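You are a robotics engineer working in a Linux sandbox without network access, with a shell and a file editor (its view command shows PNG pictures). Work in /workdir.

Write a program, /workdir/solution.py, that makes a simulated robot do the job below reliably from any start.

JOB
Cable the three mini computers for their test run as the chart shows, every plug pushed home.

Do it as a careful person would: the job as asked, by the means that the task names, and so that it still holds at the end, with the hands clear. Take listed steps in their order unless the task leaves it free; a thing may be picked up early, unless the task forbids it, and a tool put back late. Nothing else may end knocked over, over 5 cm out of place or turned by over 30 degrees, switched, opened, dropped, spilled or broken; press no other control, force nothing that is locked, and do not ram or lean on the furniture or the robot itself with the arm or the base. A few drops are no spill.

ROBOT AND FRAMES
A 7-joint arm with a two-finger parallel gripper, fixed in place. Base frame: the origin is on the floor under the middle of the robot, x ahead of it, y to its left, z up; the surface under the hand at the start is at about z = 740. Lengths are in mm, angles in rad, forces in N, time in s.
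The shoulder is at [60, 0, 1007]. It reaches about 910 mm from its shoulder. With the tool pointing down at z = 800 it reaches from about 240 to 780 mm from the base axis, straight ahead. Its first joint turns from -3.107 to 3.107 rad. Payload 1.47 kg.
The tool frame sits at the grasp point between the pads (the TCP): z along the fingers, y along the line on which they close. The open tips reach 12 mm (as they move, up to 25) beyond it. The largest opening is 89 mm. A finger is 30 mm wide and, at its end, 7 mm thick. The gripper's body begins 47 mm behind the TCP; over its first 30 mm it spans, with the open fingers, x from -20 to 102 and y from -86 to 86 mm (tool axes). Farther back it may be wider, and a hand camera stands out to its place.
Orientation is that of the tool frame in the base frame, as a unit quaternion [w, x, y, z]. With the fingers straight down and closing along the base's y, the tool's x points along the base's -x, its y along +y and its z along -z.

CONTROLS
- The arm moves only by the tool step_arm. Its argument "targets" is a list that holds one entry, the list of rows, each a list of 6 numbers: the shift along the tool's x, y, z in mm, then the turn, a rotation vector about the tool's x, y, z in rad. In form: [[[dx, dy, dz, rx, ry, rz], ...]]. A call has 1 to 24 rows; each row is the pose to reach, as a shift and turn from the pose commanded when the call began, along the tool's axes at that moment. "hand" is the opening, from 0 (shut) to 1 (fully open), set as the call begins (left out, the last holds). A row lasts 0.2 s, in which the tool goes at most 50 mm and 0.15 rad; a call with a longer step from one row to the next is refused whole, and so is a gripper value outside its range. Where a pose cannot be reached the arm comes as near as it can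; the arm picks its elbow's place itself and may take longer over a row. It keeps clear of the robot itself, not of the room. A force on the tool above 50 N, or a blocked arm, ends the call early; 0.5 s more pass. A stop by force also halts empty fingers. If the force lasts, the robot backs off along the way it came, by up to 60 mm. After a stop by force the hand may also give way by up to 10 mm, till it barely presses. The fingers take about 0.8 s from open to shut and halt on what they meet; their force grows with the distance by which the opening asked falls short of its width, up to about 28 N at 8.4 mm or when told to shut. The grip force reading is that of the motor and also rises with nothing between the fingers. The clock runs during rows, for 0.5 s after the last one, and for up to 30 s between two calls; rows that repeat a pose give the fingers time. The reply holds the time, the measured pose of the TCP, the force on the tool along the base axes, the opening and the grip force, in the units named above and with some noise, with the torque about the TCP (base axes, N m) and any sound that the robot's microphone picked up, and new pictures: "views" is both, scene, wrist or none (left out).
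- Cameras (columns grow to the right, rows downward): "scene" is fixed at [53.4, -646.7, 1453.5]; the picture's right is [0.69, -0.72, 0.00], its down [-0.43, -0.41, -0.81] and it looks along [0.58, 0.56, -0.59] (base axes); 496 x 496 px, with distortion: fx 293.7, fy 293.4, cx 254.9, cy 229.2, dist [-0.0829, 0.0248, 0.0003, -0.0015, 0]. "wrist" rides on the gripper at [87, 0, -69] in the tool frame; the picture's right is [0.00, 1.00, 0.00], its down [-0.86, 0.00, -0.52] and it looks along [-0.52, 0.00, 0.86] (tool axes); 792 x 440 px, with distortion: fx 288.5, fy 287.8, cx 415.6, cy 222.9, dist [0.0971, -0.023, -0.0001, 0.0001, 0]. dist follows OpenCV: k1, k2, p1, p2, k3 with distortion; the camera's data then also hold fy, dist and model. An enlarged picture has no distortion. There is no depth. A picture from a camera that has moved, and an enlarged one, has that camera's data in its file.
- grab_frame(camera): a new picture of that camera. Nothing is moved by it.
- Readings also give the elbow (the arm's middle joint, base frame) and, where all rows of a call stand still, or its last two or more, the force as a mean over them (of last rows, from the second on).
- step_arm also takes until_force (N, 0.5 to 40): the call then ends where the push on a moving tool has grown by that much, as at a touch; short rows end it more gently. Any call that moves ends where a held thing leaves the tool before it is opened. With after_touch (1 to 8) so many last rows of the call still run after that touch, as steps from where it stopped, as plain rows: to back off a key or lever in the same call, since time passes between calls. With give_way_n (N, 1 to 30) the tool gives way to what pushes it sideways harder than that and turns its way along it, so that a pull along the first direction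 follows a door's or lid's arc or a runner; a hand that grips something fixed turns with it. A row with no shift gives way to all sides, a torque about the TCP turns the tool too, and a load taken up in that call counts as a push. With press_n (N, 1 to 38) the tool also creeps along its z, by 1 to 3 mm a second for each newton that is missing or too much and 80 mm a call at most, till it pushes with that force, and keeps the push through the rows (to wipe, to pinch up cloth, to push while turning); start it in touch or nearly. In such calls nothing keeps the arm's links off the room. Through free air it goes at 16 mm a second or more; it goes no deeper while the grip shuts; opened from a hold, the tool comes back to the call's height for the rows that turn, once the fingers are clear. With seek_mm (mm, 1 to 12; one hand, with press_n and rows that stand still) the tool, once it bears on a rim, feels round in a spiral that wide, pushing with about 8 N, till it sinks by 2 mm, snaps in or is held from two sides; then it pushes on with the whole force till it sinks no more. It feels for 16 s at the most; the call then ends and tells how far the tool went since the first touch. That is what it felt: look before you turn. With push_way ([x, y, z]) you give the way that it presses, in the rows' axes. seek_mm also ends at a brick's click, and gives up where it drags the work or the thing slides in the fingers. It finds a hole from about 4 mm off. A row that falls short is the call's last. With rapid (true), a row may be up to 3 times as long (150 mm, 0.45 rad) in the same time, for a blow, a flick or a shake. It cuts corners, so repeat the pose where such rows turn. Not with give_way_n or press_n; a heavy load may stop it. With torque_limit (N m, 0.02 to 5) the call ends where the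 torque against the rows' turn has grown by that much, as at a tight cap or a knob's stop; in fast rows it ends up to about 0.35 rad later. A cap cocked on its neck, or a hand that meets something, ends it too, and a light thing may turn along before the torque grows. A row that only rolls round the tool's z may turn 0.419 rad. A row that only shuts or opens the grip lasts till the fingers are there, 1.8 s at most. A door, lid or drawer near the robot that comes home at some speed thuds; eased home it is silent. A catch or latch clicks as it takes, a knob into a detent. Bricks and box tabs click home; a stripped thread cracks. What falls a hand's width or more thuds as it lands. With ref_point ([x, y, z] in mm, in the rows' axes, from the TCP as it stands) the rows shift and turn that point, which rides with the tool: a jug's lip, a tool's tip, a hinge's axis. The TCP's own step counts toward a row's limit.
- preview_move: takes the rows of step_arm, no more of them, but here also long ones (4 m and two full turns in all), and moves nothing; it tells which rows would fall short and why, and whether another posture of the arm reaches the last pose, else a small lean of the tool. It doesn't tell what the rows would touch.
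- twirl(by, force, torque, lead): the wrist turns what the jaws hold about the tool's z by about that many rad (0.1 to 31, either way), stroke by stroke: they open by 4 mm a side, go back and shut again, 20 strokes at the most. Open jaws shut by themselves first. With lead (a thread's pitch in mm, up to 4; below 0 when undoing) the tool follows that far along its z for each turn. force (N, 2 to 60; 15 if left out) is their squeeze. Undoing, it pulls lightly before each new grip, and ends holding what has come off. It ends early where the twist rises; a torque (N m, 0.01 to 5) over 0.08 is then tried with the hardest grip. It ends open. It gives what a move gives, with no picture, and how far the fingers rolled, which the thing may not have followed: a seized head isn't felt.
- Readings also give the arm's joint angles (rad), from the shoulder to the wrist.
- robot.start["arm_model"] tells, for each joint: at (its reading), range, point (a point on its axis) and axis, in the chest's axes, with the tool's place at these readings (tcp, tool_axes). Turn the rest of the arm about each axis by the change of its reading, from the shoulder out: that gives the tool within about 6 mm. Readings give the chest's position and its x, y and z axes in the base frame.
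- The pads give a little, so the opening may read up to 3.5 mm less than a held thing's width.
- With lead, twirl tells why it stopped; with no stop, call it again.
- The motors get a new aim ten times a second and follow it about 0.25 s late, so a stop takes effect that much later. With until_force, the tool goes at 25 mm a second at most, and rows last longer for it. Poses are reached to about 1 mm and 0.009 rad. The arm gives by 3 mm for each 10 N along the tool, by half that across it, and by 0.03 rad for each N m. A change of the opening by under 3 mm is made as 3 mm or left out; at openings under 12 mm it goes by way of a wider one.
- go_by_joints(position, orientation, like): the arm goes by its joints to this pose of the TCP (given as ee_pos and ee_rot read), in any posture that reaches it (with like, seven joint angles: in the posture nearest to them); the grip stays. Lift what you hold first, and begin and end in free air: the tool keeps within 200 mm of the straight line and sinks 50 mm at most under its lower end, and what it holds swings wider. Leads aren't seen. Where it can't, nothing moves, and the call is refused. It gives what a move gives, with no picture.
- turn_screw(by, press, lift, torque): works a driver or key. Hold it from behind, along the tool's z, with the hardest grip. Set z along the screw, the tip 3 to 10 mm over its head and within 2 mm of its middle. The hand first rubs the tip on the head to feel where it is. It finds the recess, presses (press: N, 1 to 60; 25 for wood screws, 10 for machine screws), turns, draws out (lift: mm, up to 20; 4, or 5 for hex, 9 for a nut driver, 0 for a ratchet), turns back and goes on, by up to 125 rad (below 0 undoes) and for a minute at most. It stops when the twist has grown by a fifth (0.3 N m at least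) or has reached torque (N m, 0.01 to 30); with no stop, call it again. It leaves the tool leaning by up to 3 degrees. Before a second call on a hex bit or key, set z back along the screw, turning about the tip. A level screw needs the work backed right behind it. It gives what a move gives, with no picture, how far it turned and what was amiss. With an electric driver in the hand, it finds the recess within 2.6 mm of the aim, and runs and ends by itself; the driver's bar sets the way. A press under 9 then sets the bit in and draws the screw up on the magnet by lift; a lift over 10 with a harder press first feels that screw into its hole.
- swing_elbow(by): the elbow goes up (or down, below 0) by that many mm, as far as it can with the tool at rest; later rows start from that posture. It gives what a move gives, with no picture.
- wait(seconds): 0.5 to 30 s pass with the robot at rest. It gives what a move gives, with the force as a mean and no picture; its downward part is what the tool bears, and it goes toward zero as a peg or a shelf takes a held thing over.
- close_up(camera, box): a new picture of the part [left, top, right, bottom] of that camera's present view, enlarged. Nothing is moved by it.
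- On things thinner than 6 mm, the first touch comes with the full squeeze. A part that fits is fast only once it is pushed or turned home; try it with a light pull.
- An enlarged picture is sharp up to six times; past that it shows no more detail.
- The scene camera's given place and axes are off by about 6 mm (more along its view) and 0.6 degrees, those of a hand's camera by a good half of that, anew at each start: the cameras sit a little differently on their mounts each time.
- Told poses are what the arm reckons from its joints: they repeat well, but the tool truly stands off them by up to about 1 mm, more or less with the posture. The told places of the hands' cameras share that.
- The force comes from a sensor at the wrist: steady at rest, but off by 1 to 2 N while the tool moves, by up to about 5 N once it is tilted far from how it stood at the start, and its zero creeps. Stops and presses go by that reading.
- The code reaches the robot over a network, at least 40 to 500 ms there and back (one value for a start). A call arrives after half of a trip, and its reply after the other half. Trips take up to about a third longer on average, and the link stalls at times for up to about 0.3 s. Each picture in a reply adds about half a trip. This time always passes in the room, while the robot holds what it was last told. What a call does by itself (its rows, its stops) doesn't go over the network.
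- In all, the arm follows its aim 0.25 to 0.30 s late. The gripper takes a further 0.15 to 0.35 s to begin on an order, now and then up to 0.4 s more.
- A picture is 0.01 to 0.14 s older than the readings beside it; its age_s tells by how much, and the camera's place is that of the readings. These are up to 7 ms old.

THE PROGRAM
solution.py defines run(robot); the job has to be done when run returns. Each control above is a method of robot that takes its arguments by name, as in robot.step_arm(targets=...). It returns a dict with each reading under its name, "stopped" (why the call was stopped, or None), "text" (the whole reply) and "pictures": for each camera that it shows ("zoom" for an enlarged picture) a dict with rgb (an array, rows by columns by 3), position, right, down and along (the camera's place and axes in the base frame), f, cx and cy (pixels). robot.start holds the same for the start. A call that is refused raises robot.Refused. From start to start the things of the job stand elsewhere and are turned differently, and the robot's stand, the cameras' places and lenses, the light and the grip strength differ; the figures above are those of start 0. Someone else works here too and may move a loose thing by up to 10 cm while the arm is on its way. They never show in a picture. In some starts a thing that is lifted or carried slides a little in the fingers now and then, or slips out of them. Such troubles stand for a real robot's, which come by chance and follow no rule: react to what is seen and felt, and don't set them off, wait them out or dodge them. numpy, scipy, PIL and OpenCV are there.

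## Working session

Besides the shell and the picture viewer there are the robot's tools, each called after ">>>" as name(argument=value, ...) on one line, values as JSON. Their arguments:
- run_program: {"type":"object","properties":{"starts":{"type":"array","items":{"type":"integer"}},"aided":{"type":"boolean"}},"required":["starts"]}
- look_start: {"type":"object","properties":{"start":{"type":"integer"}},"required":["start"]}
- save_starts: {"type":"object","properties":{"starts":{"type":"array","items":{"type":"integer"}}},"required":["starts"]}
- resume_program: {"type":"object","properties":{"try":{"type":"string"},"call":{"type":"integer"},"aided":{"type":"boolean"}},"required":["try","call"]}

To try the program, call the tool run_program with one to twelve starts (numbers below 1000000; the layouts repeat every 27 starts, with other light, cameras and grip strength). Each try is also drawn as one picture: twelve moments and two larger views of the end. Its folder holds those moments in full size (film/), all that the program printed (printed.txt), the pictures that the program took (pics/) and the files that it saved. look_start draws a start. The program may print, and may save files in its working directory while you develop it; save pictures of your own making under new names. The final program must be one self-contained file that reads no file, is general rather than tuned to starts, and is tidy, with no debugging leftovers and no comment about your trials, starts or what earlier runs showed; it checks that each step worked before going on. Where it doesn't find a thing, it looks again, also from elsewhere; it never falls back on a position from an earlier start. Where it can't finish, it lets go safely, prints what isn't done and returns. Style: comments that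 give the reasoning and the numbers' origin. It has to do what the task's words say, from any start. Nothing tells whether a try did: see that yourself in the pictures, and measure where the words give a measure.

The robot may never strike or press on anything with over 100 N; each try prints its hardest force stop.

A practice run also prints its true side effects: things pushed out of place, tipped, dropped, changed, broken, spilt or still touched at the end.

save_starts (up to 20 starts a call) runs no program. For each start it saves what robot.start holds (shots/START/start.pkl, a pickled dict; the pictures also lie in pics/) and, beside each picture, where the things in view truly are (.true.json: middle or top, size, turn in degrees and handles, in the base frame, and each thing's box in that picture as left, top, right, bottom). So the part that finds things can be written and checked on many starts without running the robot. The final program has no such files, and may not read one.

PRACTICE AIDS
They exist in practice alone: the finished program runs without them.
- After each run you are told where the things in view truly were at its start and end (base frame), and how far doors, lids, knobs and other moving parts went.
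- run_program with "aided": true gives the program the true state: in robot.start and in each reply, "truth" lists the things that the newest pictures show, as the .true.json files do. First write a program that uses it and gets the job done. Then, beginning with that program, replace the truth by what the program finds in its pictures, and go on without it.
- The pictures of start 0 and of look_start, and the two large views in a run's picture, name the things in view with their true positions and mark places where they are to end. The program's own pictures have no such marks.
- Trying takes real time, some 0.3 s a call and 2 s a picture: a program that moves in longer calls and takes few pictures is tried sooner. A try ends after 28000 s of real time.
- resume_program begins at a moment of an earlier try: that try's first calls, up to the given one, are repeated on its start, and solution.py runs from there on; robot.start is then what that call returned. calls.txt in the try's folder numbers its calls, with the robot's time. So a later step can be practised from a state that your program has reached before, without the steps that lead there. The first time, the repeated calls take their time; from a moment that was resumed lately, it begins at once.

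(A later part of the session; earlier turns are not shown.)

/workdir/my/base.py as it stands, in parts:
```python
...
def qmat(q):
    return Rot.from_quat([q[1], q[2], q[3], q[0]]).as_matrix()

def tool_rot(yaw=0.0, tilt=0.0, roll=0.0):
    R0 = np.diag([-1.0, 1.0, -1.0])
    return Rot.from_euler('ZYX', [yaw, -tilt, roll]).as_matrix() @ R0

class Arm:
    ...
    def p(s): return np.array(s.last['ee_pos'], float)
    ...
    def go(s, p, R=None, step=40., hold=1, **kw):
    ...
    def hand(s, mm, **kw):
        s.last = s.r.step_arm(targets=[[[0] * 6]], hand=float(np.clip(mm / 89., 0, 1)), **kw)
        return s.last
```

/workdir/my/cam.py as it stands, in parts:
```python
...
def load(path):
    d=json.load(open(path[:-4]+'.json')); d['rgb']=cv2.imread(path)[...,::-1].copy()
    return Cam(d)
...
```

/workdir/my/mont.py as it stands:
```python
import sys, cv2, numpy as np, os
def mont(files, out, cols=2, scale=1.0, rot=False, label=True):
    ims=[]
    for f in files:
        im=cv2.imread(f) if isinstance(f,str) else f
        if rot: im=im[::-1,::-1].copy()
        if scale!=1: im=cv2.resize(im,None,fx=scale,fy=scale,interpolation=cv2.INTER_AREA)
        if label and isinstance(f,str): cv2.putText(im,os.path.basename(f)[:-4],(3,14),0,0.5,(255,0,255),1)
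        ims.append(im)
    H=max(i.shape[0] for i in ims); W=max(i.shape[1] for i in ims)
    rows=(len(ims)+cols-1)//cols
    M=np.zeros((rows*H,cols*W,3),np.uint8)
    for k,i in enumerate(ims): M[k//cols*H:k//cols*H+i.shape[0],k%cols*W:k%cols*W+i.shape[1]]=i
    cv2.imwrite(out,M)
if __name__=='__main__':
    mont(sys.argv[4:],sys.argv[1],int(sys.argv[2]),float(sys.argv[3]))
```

```bash
cd /workdir; cut -c1-420 runs/005_start0/printed.txt | head -26; ls runs/005_start0/pics/*.png | xargs -n1 basename | tr '\n' ' '; ls -l --time-style=full-iso runs/005_start0/solution.py runs/005_start0/film.png
```

```text
touch 89 | clock: 7.3; ee_pos: [330.2, 170.1, 752.0]; force: [-0.1, 0.0, 1.0]; torque: [0.09, -0.02, 0.0]; opening: 88.8; finger_force: 0.5; stopped in row 14: the force on the tool changed by as much as was asked; the commanded pose now lies on the row's line, as far along as the tool got | stopped stopped in row 14: the force on the tool changed by as much as was asked; the commanded pose now lies on the row's line
   | clock: 8.5; ee_pos: [330.2, 170.0, 752.0]; force: [-0.1, -0.2, 0.7]; mean force: [-0.07, 0.01, 0.59]; torque: [0.06, -0.01, -0.01]; opening: 88.8; finger_force: 0.1 | stopped None
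touch 35 | clock: 12.4; ee_pos: [330.3, 170.1, 764.4]; force: [0.0, 0.3, 0.5]; torque: [-0.05, 0.0, 0.0]; opening: 35.5; finger_force: 0.1; stopped in row 7: the force on the tool changed by as much as was asked; the commanded pose now lies on the row's line, as far along as the tool got | stopped stopped in row 7: the force on the tool changed by as much as was asked; the commanded pose now lies on the row's line, a
   | clock: 13.7; ee_pos: [330.3, 170.1, 764.5]; force: [0.1, 0.1, 0.6]; mean force: [-0.04, 0.11, 0.45]; torque: [-0.02, 0.02, -0.01]; opening: 35.5; finger_force: 0.1 | stopped None
touch 22 | clock: 17.6; ee_pos: [330.1, 169.4, 764.8]; force: [-0.2, -0.1, 0.9]; torque: [0.0, -0.02, 0.0]; opening: 21.6; finger_force: 0.0; stopped in row 7: the force on the tool changed by as much as was asked; the commanded pose now lies on the row's line, as far along as the tool got | stopped stopped in row 7: the force on the tool changed by as much as was asked; the commanded pose now lies on the row's line,
   | clock: 18.9; ee_pos: [330.0, 169.4, 764.9]; force: [-0.3, -0.2, 0.5]; mean force: [-0.17, -0.15, 0.63]; torque: [0.02, -0.04, 0.0]; opening: 21.6; finger_force: 0.0 | stopped None
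touch 12 | clock: 22.8; ee_pos: [329.7, 170.4, 764.8]; force: [-0.2, -0.1, 0.7]; torque: [0.0, -0.02, 0.0]; opening: 11.5; finger_force: 0.1; stopped in row 7: the force on the tool changed by as much as was asked; the commanded pose now lies on the row's line, as far along as the tool got | stopped stopped in row 7: the force on the tool changed by as much as was asked; the commanded pose now lies on the row's line,
   | clock: 24.1; ee_pos: [329.7, 170.4, 764.8]; force: [-0.2, -0.1, 0.8]; mean force: [-0.14, -0.11, 0.7]; torque: [0.0, -0.02, 0.0]; opening: 11.5; finger_force: 0.1 | stopped None
down | clock: 29.6; ee_pos: [564.2, 157.0, 766.2]; force: [0.0, -0.1, 0.7]; torque: [0.0, 0.01, 0.0]; opening: 27.6; finger_force: 0.0 | stopped None
grip | clock: 31.3; ee_pos: [564.2, 157.1, 766.4]; force: [-0.1, -0.3, 0.7]; mean force: [-0.12, -0.31, 0.77]; torque: [0.03, -0.01, 0.0]; opening: 15.1; finger_force: 27.6 | stopped None
lift | clock: 33.7; ee_pos: [565.6, 156.9, 812.1]; force: [0.3, -0.3, 0.0]; torque: [0.03, 0.05, 0.0]; opening: 14.9; finger_force: 27.6 | stopped None
     {'name': 'red network lead', 'centre': [459.0, 118.0, 756.0], 'corners': [[379.0, 119.0, 745.0], [384.0, 91.0, 742.0], [555.0, 112.0, 746.0], [548.0, 153.0, 792.0]], 'top_z': 792.0}
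     {'name': 'red network plug', 'centre': [571.0, 158.0, 792.0], 'yaw': -79.0, 'tilt': 89, 'foot_top_z': [785.0, 799.0]}
     {'name': 'red network plug', 'centre': [578.0, 117.0, 746.0], 'yaw': -79.0, 'tilt': 90, 'foot_top_z': [740.0, 753.0]}
front | clock: 36.2; ee_pos: [630.3, 200.1, 810.7]; force: [-0.1, -0.1, 0.3]; torque: [0.01, -0.01, 0.0]; opening: 14.9; finger_force: 28.6 | stopped None
     {'name': 'red network lead', 'centre': [507.0, 195.0, 757.0], 'corners': [[429.0, 216.0, 744.0], [573.0, 120.0, 746.0], [612.0, 200.0, 791.0], [443.0, 241.0, 749.0]], 'top_z': 791.0}
     {'name': 'red network plug', 'centre': [636.0, 200.0, 791.0], 'yaw': -90.0, 'tilt': 90, 'foot_top_z': [784.0, 797.0]}
     {'name': 'red network plug', 'centre': [594.0, 109.0, 746.0], 'yaw': -118.0, 'tilt': 90, 'foot_top_z': [740.0, 753.0]}
touch | clock: 40.8; ee_pos: [648.3, 200.0, 810.7]; force: [-3.0, -0.8, -0.1]; torque: [0.07, 0.08, 0.01]; opening: 14.9; finger_force: 27.9 | stopped None
     {'name': 'red network lead', 'centre': [524.0, 198.0, 757.0], 'corners': [[447.0, 225.0, 746.0], [582.0, 117.0, 746.0], [630.0, 200.0, 791.0], [463.0, 248.0, 750.0]], 'top_z': 791.0}
     {'name': 'red network plug', 'centre': [654.0, 200.0, 791.0], 'yaw': -90.0, 'tilt': 90, 'foot_top_z': [784.0, 798.0]}
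     {'name': 'red network plug', 'centre': [602.0, 103.0, 746.0], 'yaw': -124.0, 'tilt': 90, 'foot_top_z': [740.0, 753.0]}
seek | clock: 48.7; ee_pos: [660.5, 198.2, 809.0]; force: [-0.7, 0.0, -0.2]; mean force: [-8.74, -0.08, 1.29]; torque: [0.03, -0.01, -0.05]; opening: 14.9; finger_force: 27.5; the tool went since the first touch: [12.0, -1.9, -2.0]; stopped in row 10: it sank and bears again, or is held from two sides; the commanded pose is now the measured one | stopped stopped in row 10: it sank and bears again, or is held from two
     {'name': 'red network lead', 'centre': [534.0, 199.0, 758.0], 'corners': [[459.0, 229.0, 746.0], [588.0, 114.0, 746.0], [641.0, 198.0, 790.0], [476.0, 252.0, 751.0]], 'top_z': 790.0}
     {'name': 'red network plug', 'centre': [665.0, 198.0, 789.0], 'yaw': -89.0, 'tilt': 88, 'foot_top_z': [781.0, 796.0]}
     {'name': 'red network plug', 'centre': [607.0, 100.0, 746.0], 'yaw': -127.0, 'tilt': 90, 'foot_top_z': [740.0, 753.0]}
000_scene.png 000_wrist.png 019_wrist.png 020_wrist.png 022_wrist.png 023_zoom.png 024_scene.png 024_wrist.png 025_scene.png 025_wrist.png 026_zoom.png 027_zoom.png 028_scene.png 028_wrist.png 029_zoom.png 030_scene.png 030_wrist.png 031_zoom.png 032_zoom.png 034_scene.png 034_wrist.png 035_scene.png 035_wrist.png -rw-r--r-- 1 agent agent 973996 1970-01-01 00:00:00.000000000 +0000 runs/005_start0/film.png
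-rw-r--r-- 1 agent agent   3416 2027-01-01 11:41:14.421149444 +0000 runs/005_start0/solution.py
```

```bash
cd /workdir/runs/005_start0/pics; python3 -c "
import sys; sys.path.insert(0,'/workdir/my')
from mont import *
mont(['022_wrist.png','023_zoom.png','025_wrist.png','026_zoom.png','029_zoom.png','031_zoom.png','034_wrist.png','035_wrist.png'],'/workdir/my/a.png',rot=True)
mont(['027_zoom.png','032_zoom.png'],'/workdir/my/b.png')
"
```

```text
(no output)
```

View /workdir/my/a.png

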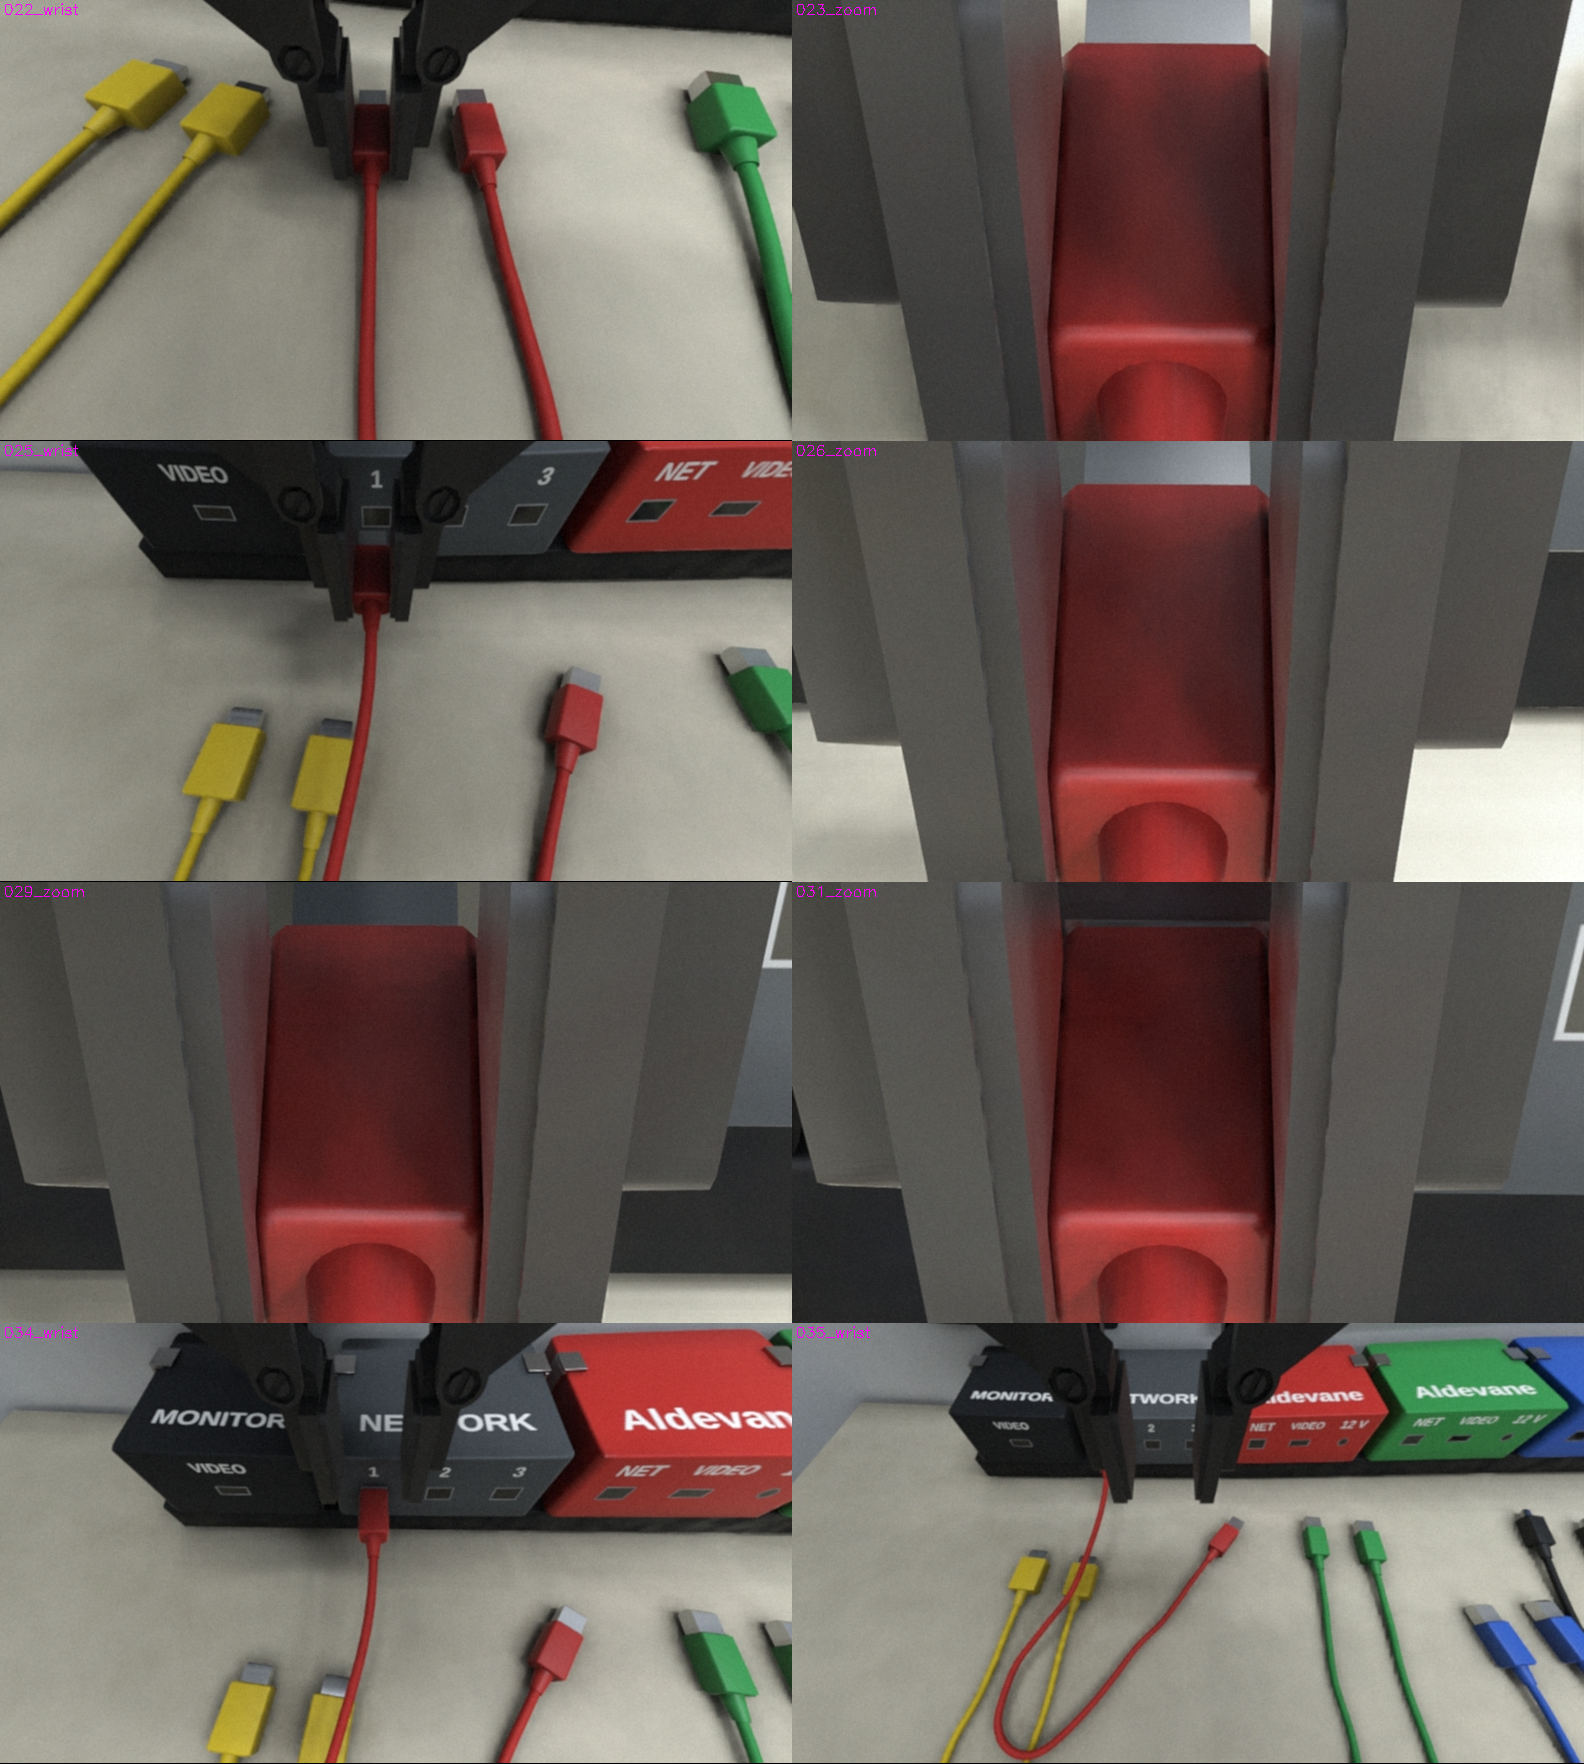

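View /workdir/my/b.png

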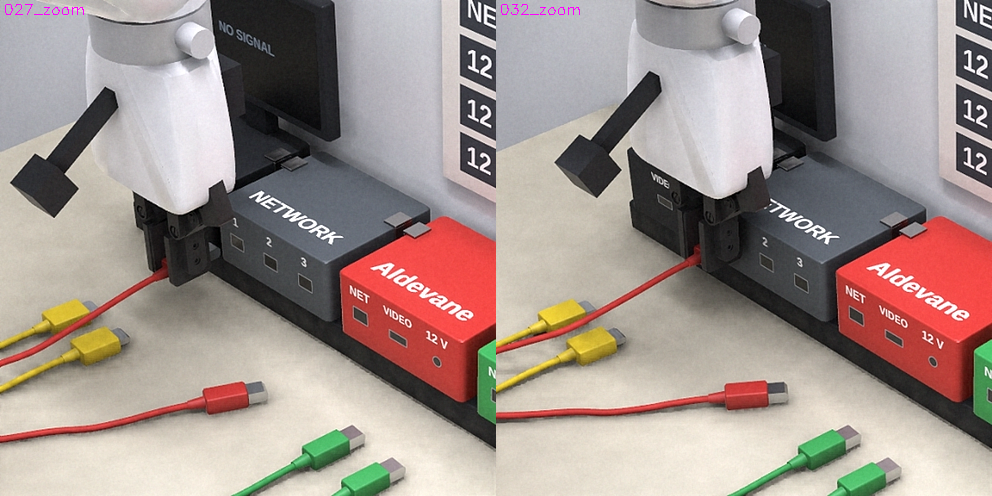

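```bash
cd /workdir; python3 - <<'EOF'
import sys; sys.path.insert(0,'my')
from base import *
np.set_printoptions(precision=3,suppress=True,linewidth=200)
for i in list(range(0,14))+[27,28,29]:
    d=pickle.load(open(f'shots/{i}/start.pkl','rb')); w=d['pictures']['wrist']; R=qmat(d['ee_rot'])
    print(i,(R.T@(w['position']-d['ee_pos'])).round(1),R.T@w['along'],R.T@w['right'],w['f'],w['fy'],w['cx'],w['cy'],w['dist'], d['joint angles'])
EOF
cat > my/kin.py <<'EOF'
import numpy as np
from scipy.spatial.transform import Rotation as Rot
class Kin:
    def __init__(s,start):
        m=start['arm_model']; s.at=np.array(m['at']); s.lo,s.hi=np.array(m['range']).T
        C=np.array(start['chest axes']).T; o=np.array(start['chest position'])
        s.pt=np.array(m['point'])@C.T+o; s.ax=np.array(m['axis'])@C.T; s.ax/=np.linalg.norm(s.ax,axis=1)[:,None]
        s.tcp=C@m['tcp']+o; s.R=C@np.array(m['tool_axes']).T
    def fk(s,q):
        R=np.eye(3); t=np.zeros(3); P=[];A=[]
        Q=Rot.from_rotvec(s.ax*(q-s.at)[:,None]).as_matrix()
        for k in range(7):
            P.append(R@s.pt[k]+t); A.append(R@s.ax[k])
            t=t+R@(s.pt[k]-Q[k]@s.pt[k]); R=R@Q[k]
        return R@s.tcp+t,R@s.R,np.array(P),np.array(A)
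    def ik(s,p,R,q,margin=0.05,n=80):
        q=np.array(q,float); lo=s.lo+margin; hi=s.hi-margin
        for _ in range(n):
            t,T,P,A=s.fk(q)
            e=np.r_[p-t,200*Rot.from_matrix(R@T.T).as_rotvec()]
            if np.linalg.norm(e)<0.3: return q
            J=np.vstack([np.cross(A,t-P).T,200*A.T])
            free=np.ones(7)
            for _ in range(3):
                Jf=J*free
                dq=Jf.T@np.linalg.solve(Jf@Jf.T+25*np.eye(6),e)
                bad=((q<=lo)&(dq<0))|((q>=hi)&(dq>0))
                if not bad.any(): break
                free[bad]=0
            q=np.clip(q+dq*min(1,0.3/(abs(dq).max()+1e-9)),lo,hi)
        return None
EOF
python3 - <<'EOF'
import sys; sys.path.insert(0,'my')
from base import *
from kin import *
np.set_printoptions(precision=2,suppress=True,linewidth=200)
K=Kin(pickle.load(open('shots/0/start.pkl','rb')))
print(K.fk(np.array([-1.073, 0.771, 0.918, 1.787, -0.738, 0.967, -2.986]))[0])
seed=np.array([-0.6,0.6,0.7,1.9,-0.5,0.9,-2.6])
for tilt in (0,0.15,0.3):
  for x in (560,610,665):
    ok=[y for y in range(-500,560,20) if K.ik(np.array([x,y,811.]),tool_rot(0,tilt),seed+[np.arctan2(y,x),0,0,0,0,0,0]) is not None]
    print(tilt,x,ok[0],ok[-1],len(ok), K.ik(np.array([x,ok[0],811.]),tool_rot(0,tilt),seed+[np.arctan2(ok[0],x),0,0,0,0,0,0]))
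for x in (400,500,600):
    ok=[y for y in np.arange(-3,3,.1) if K.ik(np.array([x,0,766.]),tool_rot(y,0.15),seed+[0,0,0,0,0,0,max(0,-y)]) is not None]
    print(x,ok[0],ok[-1])
EOF
```

```text
0 [ 86.3   1.2 -68.3] [-0.517 -0.002  0.856] [0.    1.    0.002] 288.5 287.8 415.6 222.9 [ 0.097 -0.023 -0.     0.     0.   ] [1.182, -0.599, -0.555, 2.147, -0.3, 1.524, -2.421]
1 [ 87.1   0.1 -68.8] [-0.518 -0.     0.856] [-0.  1. -0.] 288.5 287.8 415.6 222.9 [ 0.097 -0.023 -0.     0.     0.   ] [1.159, -0.476, -0.504, 2.039, -0.225, 1.527, -2.435]
2 [ 86.3   0.6 -68.3] [-0.517  0.001  0.856] [0.002 1.    0.   ] 288.5 287.8 415.6 222.9 [ 0.097 -0.023 -0.     0.     0.   ] [-1.246, 0.037, 0.494, 1.735, -0.017, 1.375, 2.393]
3 [ 86.3   0.8 -68.4] [-0.518  0.     0.856] [ 0.  1. -0.] 288.5 287.8 415.6 222.9 [ 0.097 -0.023 -0.     0.     0.   ] [-1.154, 0.049, -0.002, 1.548, 0.0, 1.545, 1.986]
4 [ 87.3   0.4 -68.2] [-0.517  0.002  0.856] [ 0.001  1.    -0.002] 288.5 287.8 415.6 222.9 [ 0.097 -0.023 -0.     0.     0.   ] [1.169, -0.604, -0.565, 2.229, -0.312, 1.447, -2.41]
5 [ 87.1  -0.8 -68.3] [-0.516  0.003  0.857] [ 0.002  1.    -0.002] 288.5 287.8 415.6 222.9 [ 0.097 -0.023 -0.     0.     0.   ] [-1.607, -0.827, 0.901, 1.953, 0.627, 1.744, 2.365]
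6 [ 87.4  -0.8 -68. ] [-0.516 -0.001  0.856] [0.002 1.    0.002] 288.5 287.8 415.6 222.9 [ 0.097 -0.023 -0.     0.     0.   ] [0.857, -0.054, 0.007, 1.656, 0.0, 1.539, -2.278]
7 [ 87.1  -0.6 -68.1] [-0.516  0.001  0.857] [ 0.001  1.    -0.001] 288.5 287.8 415.6 222.9 [ 0.097 -0.023 -0.     0.     0.   ] [0.81, 0.044, 0.023, 1.695, -0.002, 1.403, -2.309]
8 [ 86.4   0.5 -68.6] [-0.518  0.001  0.856] [0.002 1.    0.   ] 288.5 287.8 415.6 222.9 [ 0.097 -0.023 -0.     0.     0.   ] [0.677, -0.164, -0.066, 1.806, -0.01, 1.497, -2.531]
9 [ 87.2   0.  -68.4] [-0.517  0.001  0.856] [ 0.001  1.    -0.001] 288.5 287.8 415.6 222.9 [ 0.097 -0.023 -0.     0.     0.   ] [-0.812, -0.201, 0.326, 2.012, 0.066, 1.318, 2.634]
10 [ 86.2  -0.2 -68.3] [-0.516 -0.     0.857] [0. 1. 0.] 288.5 287.8 415.6 222.9 [ 0.097 -0.023 -0.     0.     0.   ] [1.424, -0.766, -0.892, 2.1, -0.574, 1.588, -2.452]
11 [ 87.2   0.3 -68.4] [-0.518  0.     0.855] [ 0.001  1.    -0.   ] 288.5 287.8 415.6 222.9 [ 0.097 -0.023 -0.     0.     0.   ] [1.175, -0.658, -0.628, 2.136, -0.368, 1.564, -2.489]
12 [ 87.4   0.3 -68.4] [-0.517 -0.001  0.856] [-0.001  1.     0.001] 288.5 287.8 415.6 222.9 [ 0.097 -0.023 -0.     0.     0.   ] [-0.798, -0.246, 0.534, 2.073, 0.129, 1.285, 2.827]
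13 [ 87.5   0.5 -68.6] [-0.517 -0.001  0.856] [0.001 1.    0.002] 288.5 287.8 415.6 222.9 [ 0.097 -0.023 -0.     0.     0.   ] [-1.435, -0.777, 0.908, 1.99, 0.586, 1.676, 2.517]
27 [ 86.3   0.7 -68.8] [-0.516  0.     0.856] [-0.001  1.    -0.001] 288.5 287.8 415.6 222.9 [ 0.097 -0.023 -0.     0.     0.   ] [1.25, -0.571, -0.665, 2.15, -0.342, 1.466, -2.44]
28 [ 87.4  -0.1 -68.2] [-0.518 -0.001  0.855] [0.002 1.    0.002] 288.5 287.8 415.6 222.9 [ 0.097 -0.023 -0.     0.     0.   ] [-0.597, -0.3, 0.258, 2.115, 0.079, 1.318, 2.772]
29 [ 86.8  -0.6 -68.5] [-0.516  0.     0.856] [-0.001  1.    -0.001] 288.5 287.8 415.6 222.9 [ 0.097 -0.023 -0.     0.     0.   ] [1.758, -0.559, -1.405, 1.866, -0.557, 1.407, -2.658]
[ 599.37 -170.05  801.15]
0 560 -300 520 42 [-1.49  1.36  1.52  1.64 -1.37  1.51 -3.  ]
0 610 -280 460 38 [-1.31  1.33  1.45  1.47 -1.32  1.48 -3.  ]
0 665 -240 380 32 [-1.07  1.28  1.32  1.28 -1.21  1.43 -3.  ]
0.15 560 -300 540 43 [-1.61  1.24  1.42  1.79 -1.3   1.21 -3.  ]
0.15 610 -300 500 41 [-1.44  1.41  1.51  1.59 -1.43  1.36 -3.  ]
0.15 665 -280 440 37 [-1.24  1.52  1.61  1.38 -1.55  1.47 -3.  ]
0.3 560 -300 540 43 [-1.69  1.15  1.34  1.92 -1.28  0.93 -3.  ]
0.3 610 -300 540 43 [-1.53  1.23  1.34  1.73 -1.3   1.   -3.  ]
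0.3 665 -280 480 39 [-1.32  1.21  1.26  1.55 -1.23  0.99 -3.  ]
400 -3.0 1.900000000000004
500 -3.0 2.800000000000005
600 -3.0 2.9000000000000057
```

```bash
cd /workdir; cat my/base.py my/kin.py > solution.py; cat >> solution.py <<'EOF'
def show(tag, r):
    t = [l for l in r['text'].split('\n') if not l.startswith(('chest', 'elbow', 'joint', 'ee_rot', 'torque'))]
    print(tag, '|', '; '.join(t)[:330])
SY = dict(M=277, N1=200, N2=164, N3=128, Rn=73, Rv=37, Rp=1, Gn=-53.5, Gv=-89.5, Gp=-125.5, Bn=-180, Bv=-216, Bp=-252, HA=-311, HB=-347, HC=-383)
FACE, SZ, TILT = 679.5, 790.0, 0.15
def run(robot):
    a = Arm(robot); K = Kin(robot.start)
    def branch(sg, p, R):
        if np.sign(a.last['joint angles'][6]) != sg:
            a.go([a.p[0], a.p[1], 950])
            phi = np.arctan2(p[1], p[0])
            seed = np.array([phi + 0.6 * sg, 0.6, -0.7 * sg, 1.9, 0.5 * sg, 0.9, 2.6 * sg])
            q = K.ik(np.array(p), R, seed)
            x, y, z, w = Rot.from_matrix(R).as_quat()
            a.last = robot.go_by_joints(position=list(map(float, p)), orientation=[w, x, y, z], like=list(map(float, q)))
            print('switch', q, a.last['text'])
    def plugs(nm, y):
        r = a.go([500, y, 950], tool_rot(), views='wrist')
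        return [t for t in r['truth'] if t['name'].startswith(nm) and 'plug' in t['name'] and t['centre'][2] < 775]
    jobs = [('red', 'N1', 'Rn', 137, -1), ('green', 'N2', 'Gn', 2, -1), ('blue', 'Bn', 'N3', -100, 1), ('yellow', 'M', 'Gv', 240, -1),
            ('black', 'HC', 'Bp', -438, 1), ('black', 'HB', 'Gp', -293, 1), ('black', 'HA', 'Rp', -172, 1)]
    for nm, s1, s2, y0, sg in jobs:
        yl = y0
        for k, s in enumerate((s1, s2)):
            branch(sg, [500, np.clip(yl, -300, 300), 950], tool_rot())
            P = plugs(nm, np.clip(yl, -350, 350))
            print(nm, s, [(t['centre'], t['yaw'], t['tilt'], t['foot_top_z']) for t in P])
            want = y0 + 21 * np.sign(SY[s1] - SY[s2]) * (1 if k == 0 else -1)
            t = min(P, key=lambda t: abs(t['centre'][1] - want))
            W, nose = dict(yellow=(21, 8), black=(12, 8)).get(nm, (15, 12))
            yaw = np.radians((t['yaw'] + 90 + 180) % 360 - 180); e = np.array([np.cos(yaw), np.sin(yaw), 0])
            body = np.array(t['centre']) + e * (12 - nose) / 2
            R = tool_rot(yaw, TILT)
            off = np.array([5.0, 0, 17.5])     # body middle in the tool frame is -x
            off[0] = -5.0
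            g = body - R @ off
            g[2] = max(g[2], 740 + 0.7 + 25 * np.cos(TILT) + 15 * np.sin(TILT))
            off = R.T @ (body - g)
            a.go(g + [0, 0, 45], R, hand=(W + 10) / 89)
            r = a.go(g, R, step=10, until_force=5); show('down', r)
            r = a.hand(0); show('grip', r)
            a.go(g + [0, 0, 60], step=15)
            R = tool_rot(0, TILT)
            home = np.array([FACE - 14, SY[s] - 2, SZ]) - R @ off
            r = a.go(home + [-nose - 15, 0, 15], R, step=15); show('carry', r)
            r = a.go(home + [-nose - 3, 0, 0], R, step=15, views='both'); show('front', r)
            print('   ', [(t['centre'], t['yaw'], t['tilt'], t['foot_top_z']) for t in r['truth'] if t['name'].startswith(nm) and 'plug' in t['name']])
            way = list(map(float, R.T @ [1, 0, 0]))
            r = a.go(home + [-nose + 4, 0, 0], R, step=1, hold=0, until_force=4); show('touch', r)
            r = a.last = robot.step_arm(targets=[[[0] * 6] * 10], press_n=30, seek_mm=4, push_way=way); show('seek', r); print('    rel home', (a.p - home).round(1))
            r = a.go(a.p + [-2, 0, 0], step=0.5, hold=0, until_force=3); show('pull', r)
            r = a.hand(W + 8)
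            r = a.go(a.p + [0, 0, 50], step=15, views='both')
            print('   ', [(t['centre'], t['yaw'], t['tilt'], t['foot_top_z']) for t in r['truth'] if t['name'].startswith(nm) and 'plug' in t['name']])
    a.go([450, -50, 1050], tool_rot(), views='both', hand=1)
EOF
```

```text
(no output)
```

>>> run_program(starts=[0], aided=true)

```text
start 0: the program ran to its end; ended at 487 s after 175 calls; force stops 2, the hardest at 50 N; side effects: none; picture: runs/006_start0/film.png
truly, at the start (base frame, mm): yellow video lead middle [443.0, 257.0, 743.0]; yellow video plug middle [572.0, 260.0, 746.0], turned -98.0 degrees; yellow video plug middle [567.0, 218.0, 746.0], turned -98.0 degrees; red network lead middle [457.0, 114.0, 743.0]; red network plug middle [570.0, 158.0, 746.0], turned -79.0 degrees; red network plug middle [578.0, 117.0, 746.0], turned -79.0 degrees; green network lead middle [483.0, 14.0, 743.0]; green network plug middle [604.0, 23.0, 746.0], turned -96.0 degrees; green network plug middle [600.0, -19.0, 746.0], turned -96.0 degrees; blue network lead middle [409.0, -110.0, 743.0]; blue network plug middle [526.0, -78.0, 746.0], turned -85.0 degrees; blue network plug middle [529.0, -120.0, 746.0], turned -85.0 degrees; black power lead middle [493.0, -159.0, 743.0]; black power plug middle [614.0, -152.0, 746.0], turned -103.0 degrees; black power plug middle [604.0, -193.0, 746.0], turned -103.0 degrees; black power lead middle [497.0, -261.0, 743.0]
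truly, at the end (base frame, mm): yellow video lead middle [531.0, 184.0, 765.0]; yellow video plug middle [660.0, 274.0, 787.0], turned -86.0 degrees; yellow video plug middle [605.0, 35.0, 753.0], turned -145.0 degrees; red network lead middle [558.0, 127.0, 772.0]; red network plug middle [665.0, 199.0, 788.0], turned -91.0 degrees; red network plug middle [664.0, 71.0, 787.0], turned -89.0 degrees; green network lead middle [561.0, 51.0, 766.0]; green network plug middle [663.0, 161.0, 788.0], turned -87.0 degrees; green network plug middle [667.0, -56.0, 788.0], turned -91.0 degrees; blue network lead middle [582.0, -25.0, 774.0]; blue network plug middle [667.0, 126.0, 788.0], turned -88.0 degrees; blue network plug middle [664.0, -182.0, 787.0], turned -93.0 degrees; black power lead middle [557.0, -80.0, 755.0]; black power plug middle [665.0, -1.0, 789.0], turned -90.0 degrees; black power plug middle [658.0, -189.0, 746.0], turned -129.0 degrees; black power lead middle [497.0, -261.0, 743.0]
s so far: 2, the hardest at 50 N
seek | clock: 450.8; ee_pos: [661.8, -315.6, 810.6]; force: [-11.2, -0.1, 4.5]; mean force: [-7.98, -0.68, 3.05]; opening: 0.0; finger_force: 22.0; the tool went since the first touch: [0.2, -2.7, -1.4]; stops so far: 2, the hardest at 50 N
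    rel home [ 3.9 -2.6 -1.1]
pull | clock: 452.4; ee_pos: [661.7, -315.2, 810.1]; force: [-4.6, -2.3, 2.0]; opening: 0.0; finger_force: 22.2; stops so far: 2, the hardest at 50 N
    [([646.0, -147.0, 746.0], -99.0, 90, [740.0, 752.0]), ([647.0, -190.0, 746.0], -98.0, 90, [740.0, 752.0])]
black Rp [([646.0, -147.0, 746.0], -99.0, 90, [740.0, 752.0]), ([647.0, -190.0, 746.0], -98.0, 90, [740.0, 752.0])]
down | clock: 463.6; ee_pos: [640.0, -145.9, 768.3]; force: [-0.1, -0.1, 0.0]; opening: 22.8; finger_force: 0.0; stops so far: 2, the hardest at 50 N
grip | clock: 465.0; ee_pos: [639.9, -146.0, 768.4]; force: [-0.1, 0.1, -0.1]; mean force: [-0.13, -0.11, -0.01]; opening: 12.0; finger_force: 28.1; stops so far: 2, the hardest at 50 N
carry | clock: 469.8; ee_pos: [634.5, -0.9, 825.7]; force: [0.1, -0.7, -0.1]; opening: 12.0; finger_force: 28.1; stops so far: 2, the hardest at 50 N
front | clock: 471.2; ee_pos: [647.4, -0.9, 811.4]; force: [-0.3, -0.2, 0.0]; opening: 12.0; finger_force: 28.3; stops so far: 2, the hardest at 50 N
    [([654.0, -1.0, 789.0], -90.0, 90, [783.0, 795.0]), ([658.0, -189.0, 746.0], -126.0, 90, [740.0, 752.0])]
touch | clock: 473.7; ee_pos: [650.9, -1.2, 811.2]; force: [0.0, 0.2, -0.1]; opening: 12.0; finger_force: 27.6; stops so far: 2, the hardest at 50 N; stopped in row 7: the force on the tool changed by as much as was asked; the commanded pose now lies on the row's line, as far along as the tool got
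seek | clock: 477.6; ee_pos: [661.0, -0.8, 811.8]; force: [-0.9, -0.3, -0.3]; mean force: [-12.32, -0.21, 2.44]; opening: 12.0; finger_force: 27.7; the tool went since the first touch: [9.0, 0.1, 0.8]; heard: snap; stops so far: 2, the hardest at 50 N; stopped in row 10: it sank and bears again, or is held from two sides; the commanded
    rel home [3.1 0.2 0.1]
pull | clock: 479.3; ee_pos: [660.9, -0.8, 811.8]; force: [-0.5, -0.5, 0.2]; opening: 12.0; finger_force: 27.8; stops so far: 2, the hardest at 50 N; stopped in row 4: the force on the tool changed by as much as was asked; the commanded pose now lies on the row's line, as far along as the tool got
    [([665.0, -1.0, 789.0], -90.0, 87, [782.0, 797.0]), ([658.0, -189.0, 746.0], -129.0, 90, [740.0, 752.0])]
```

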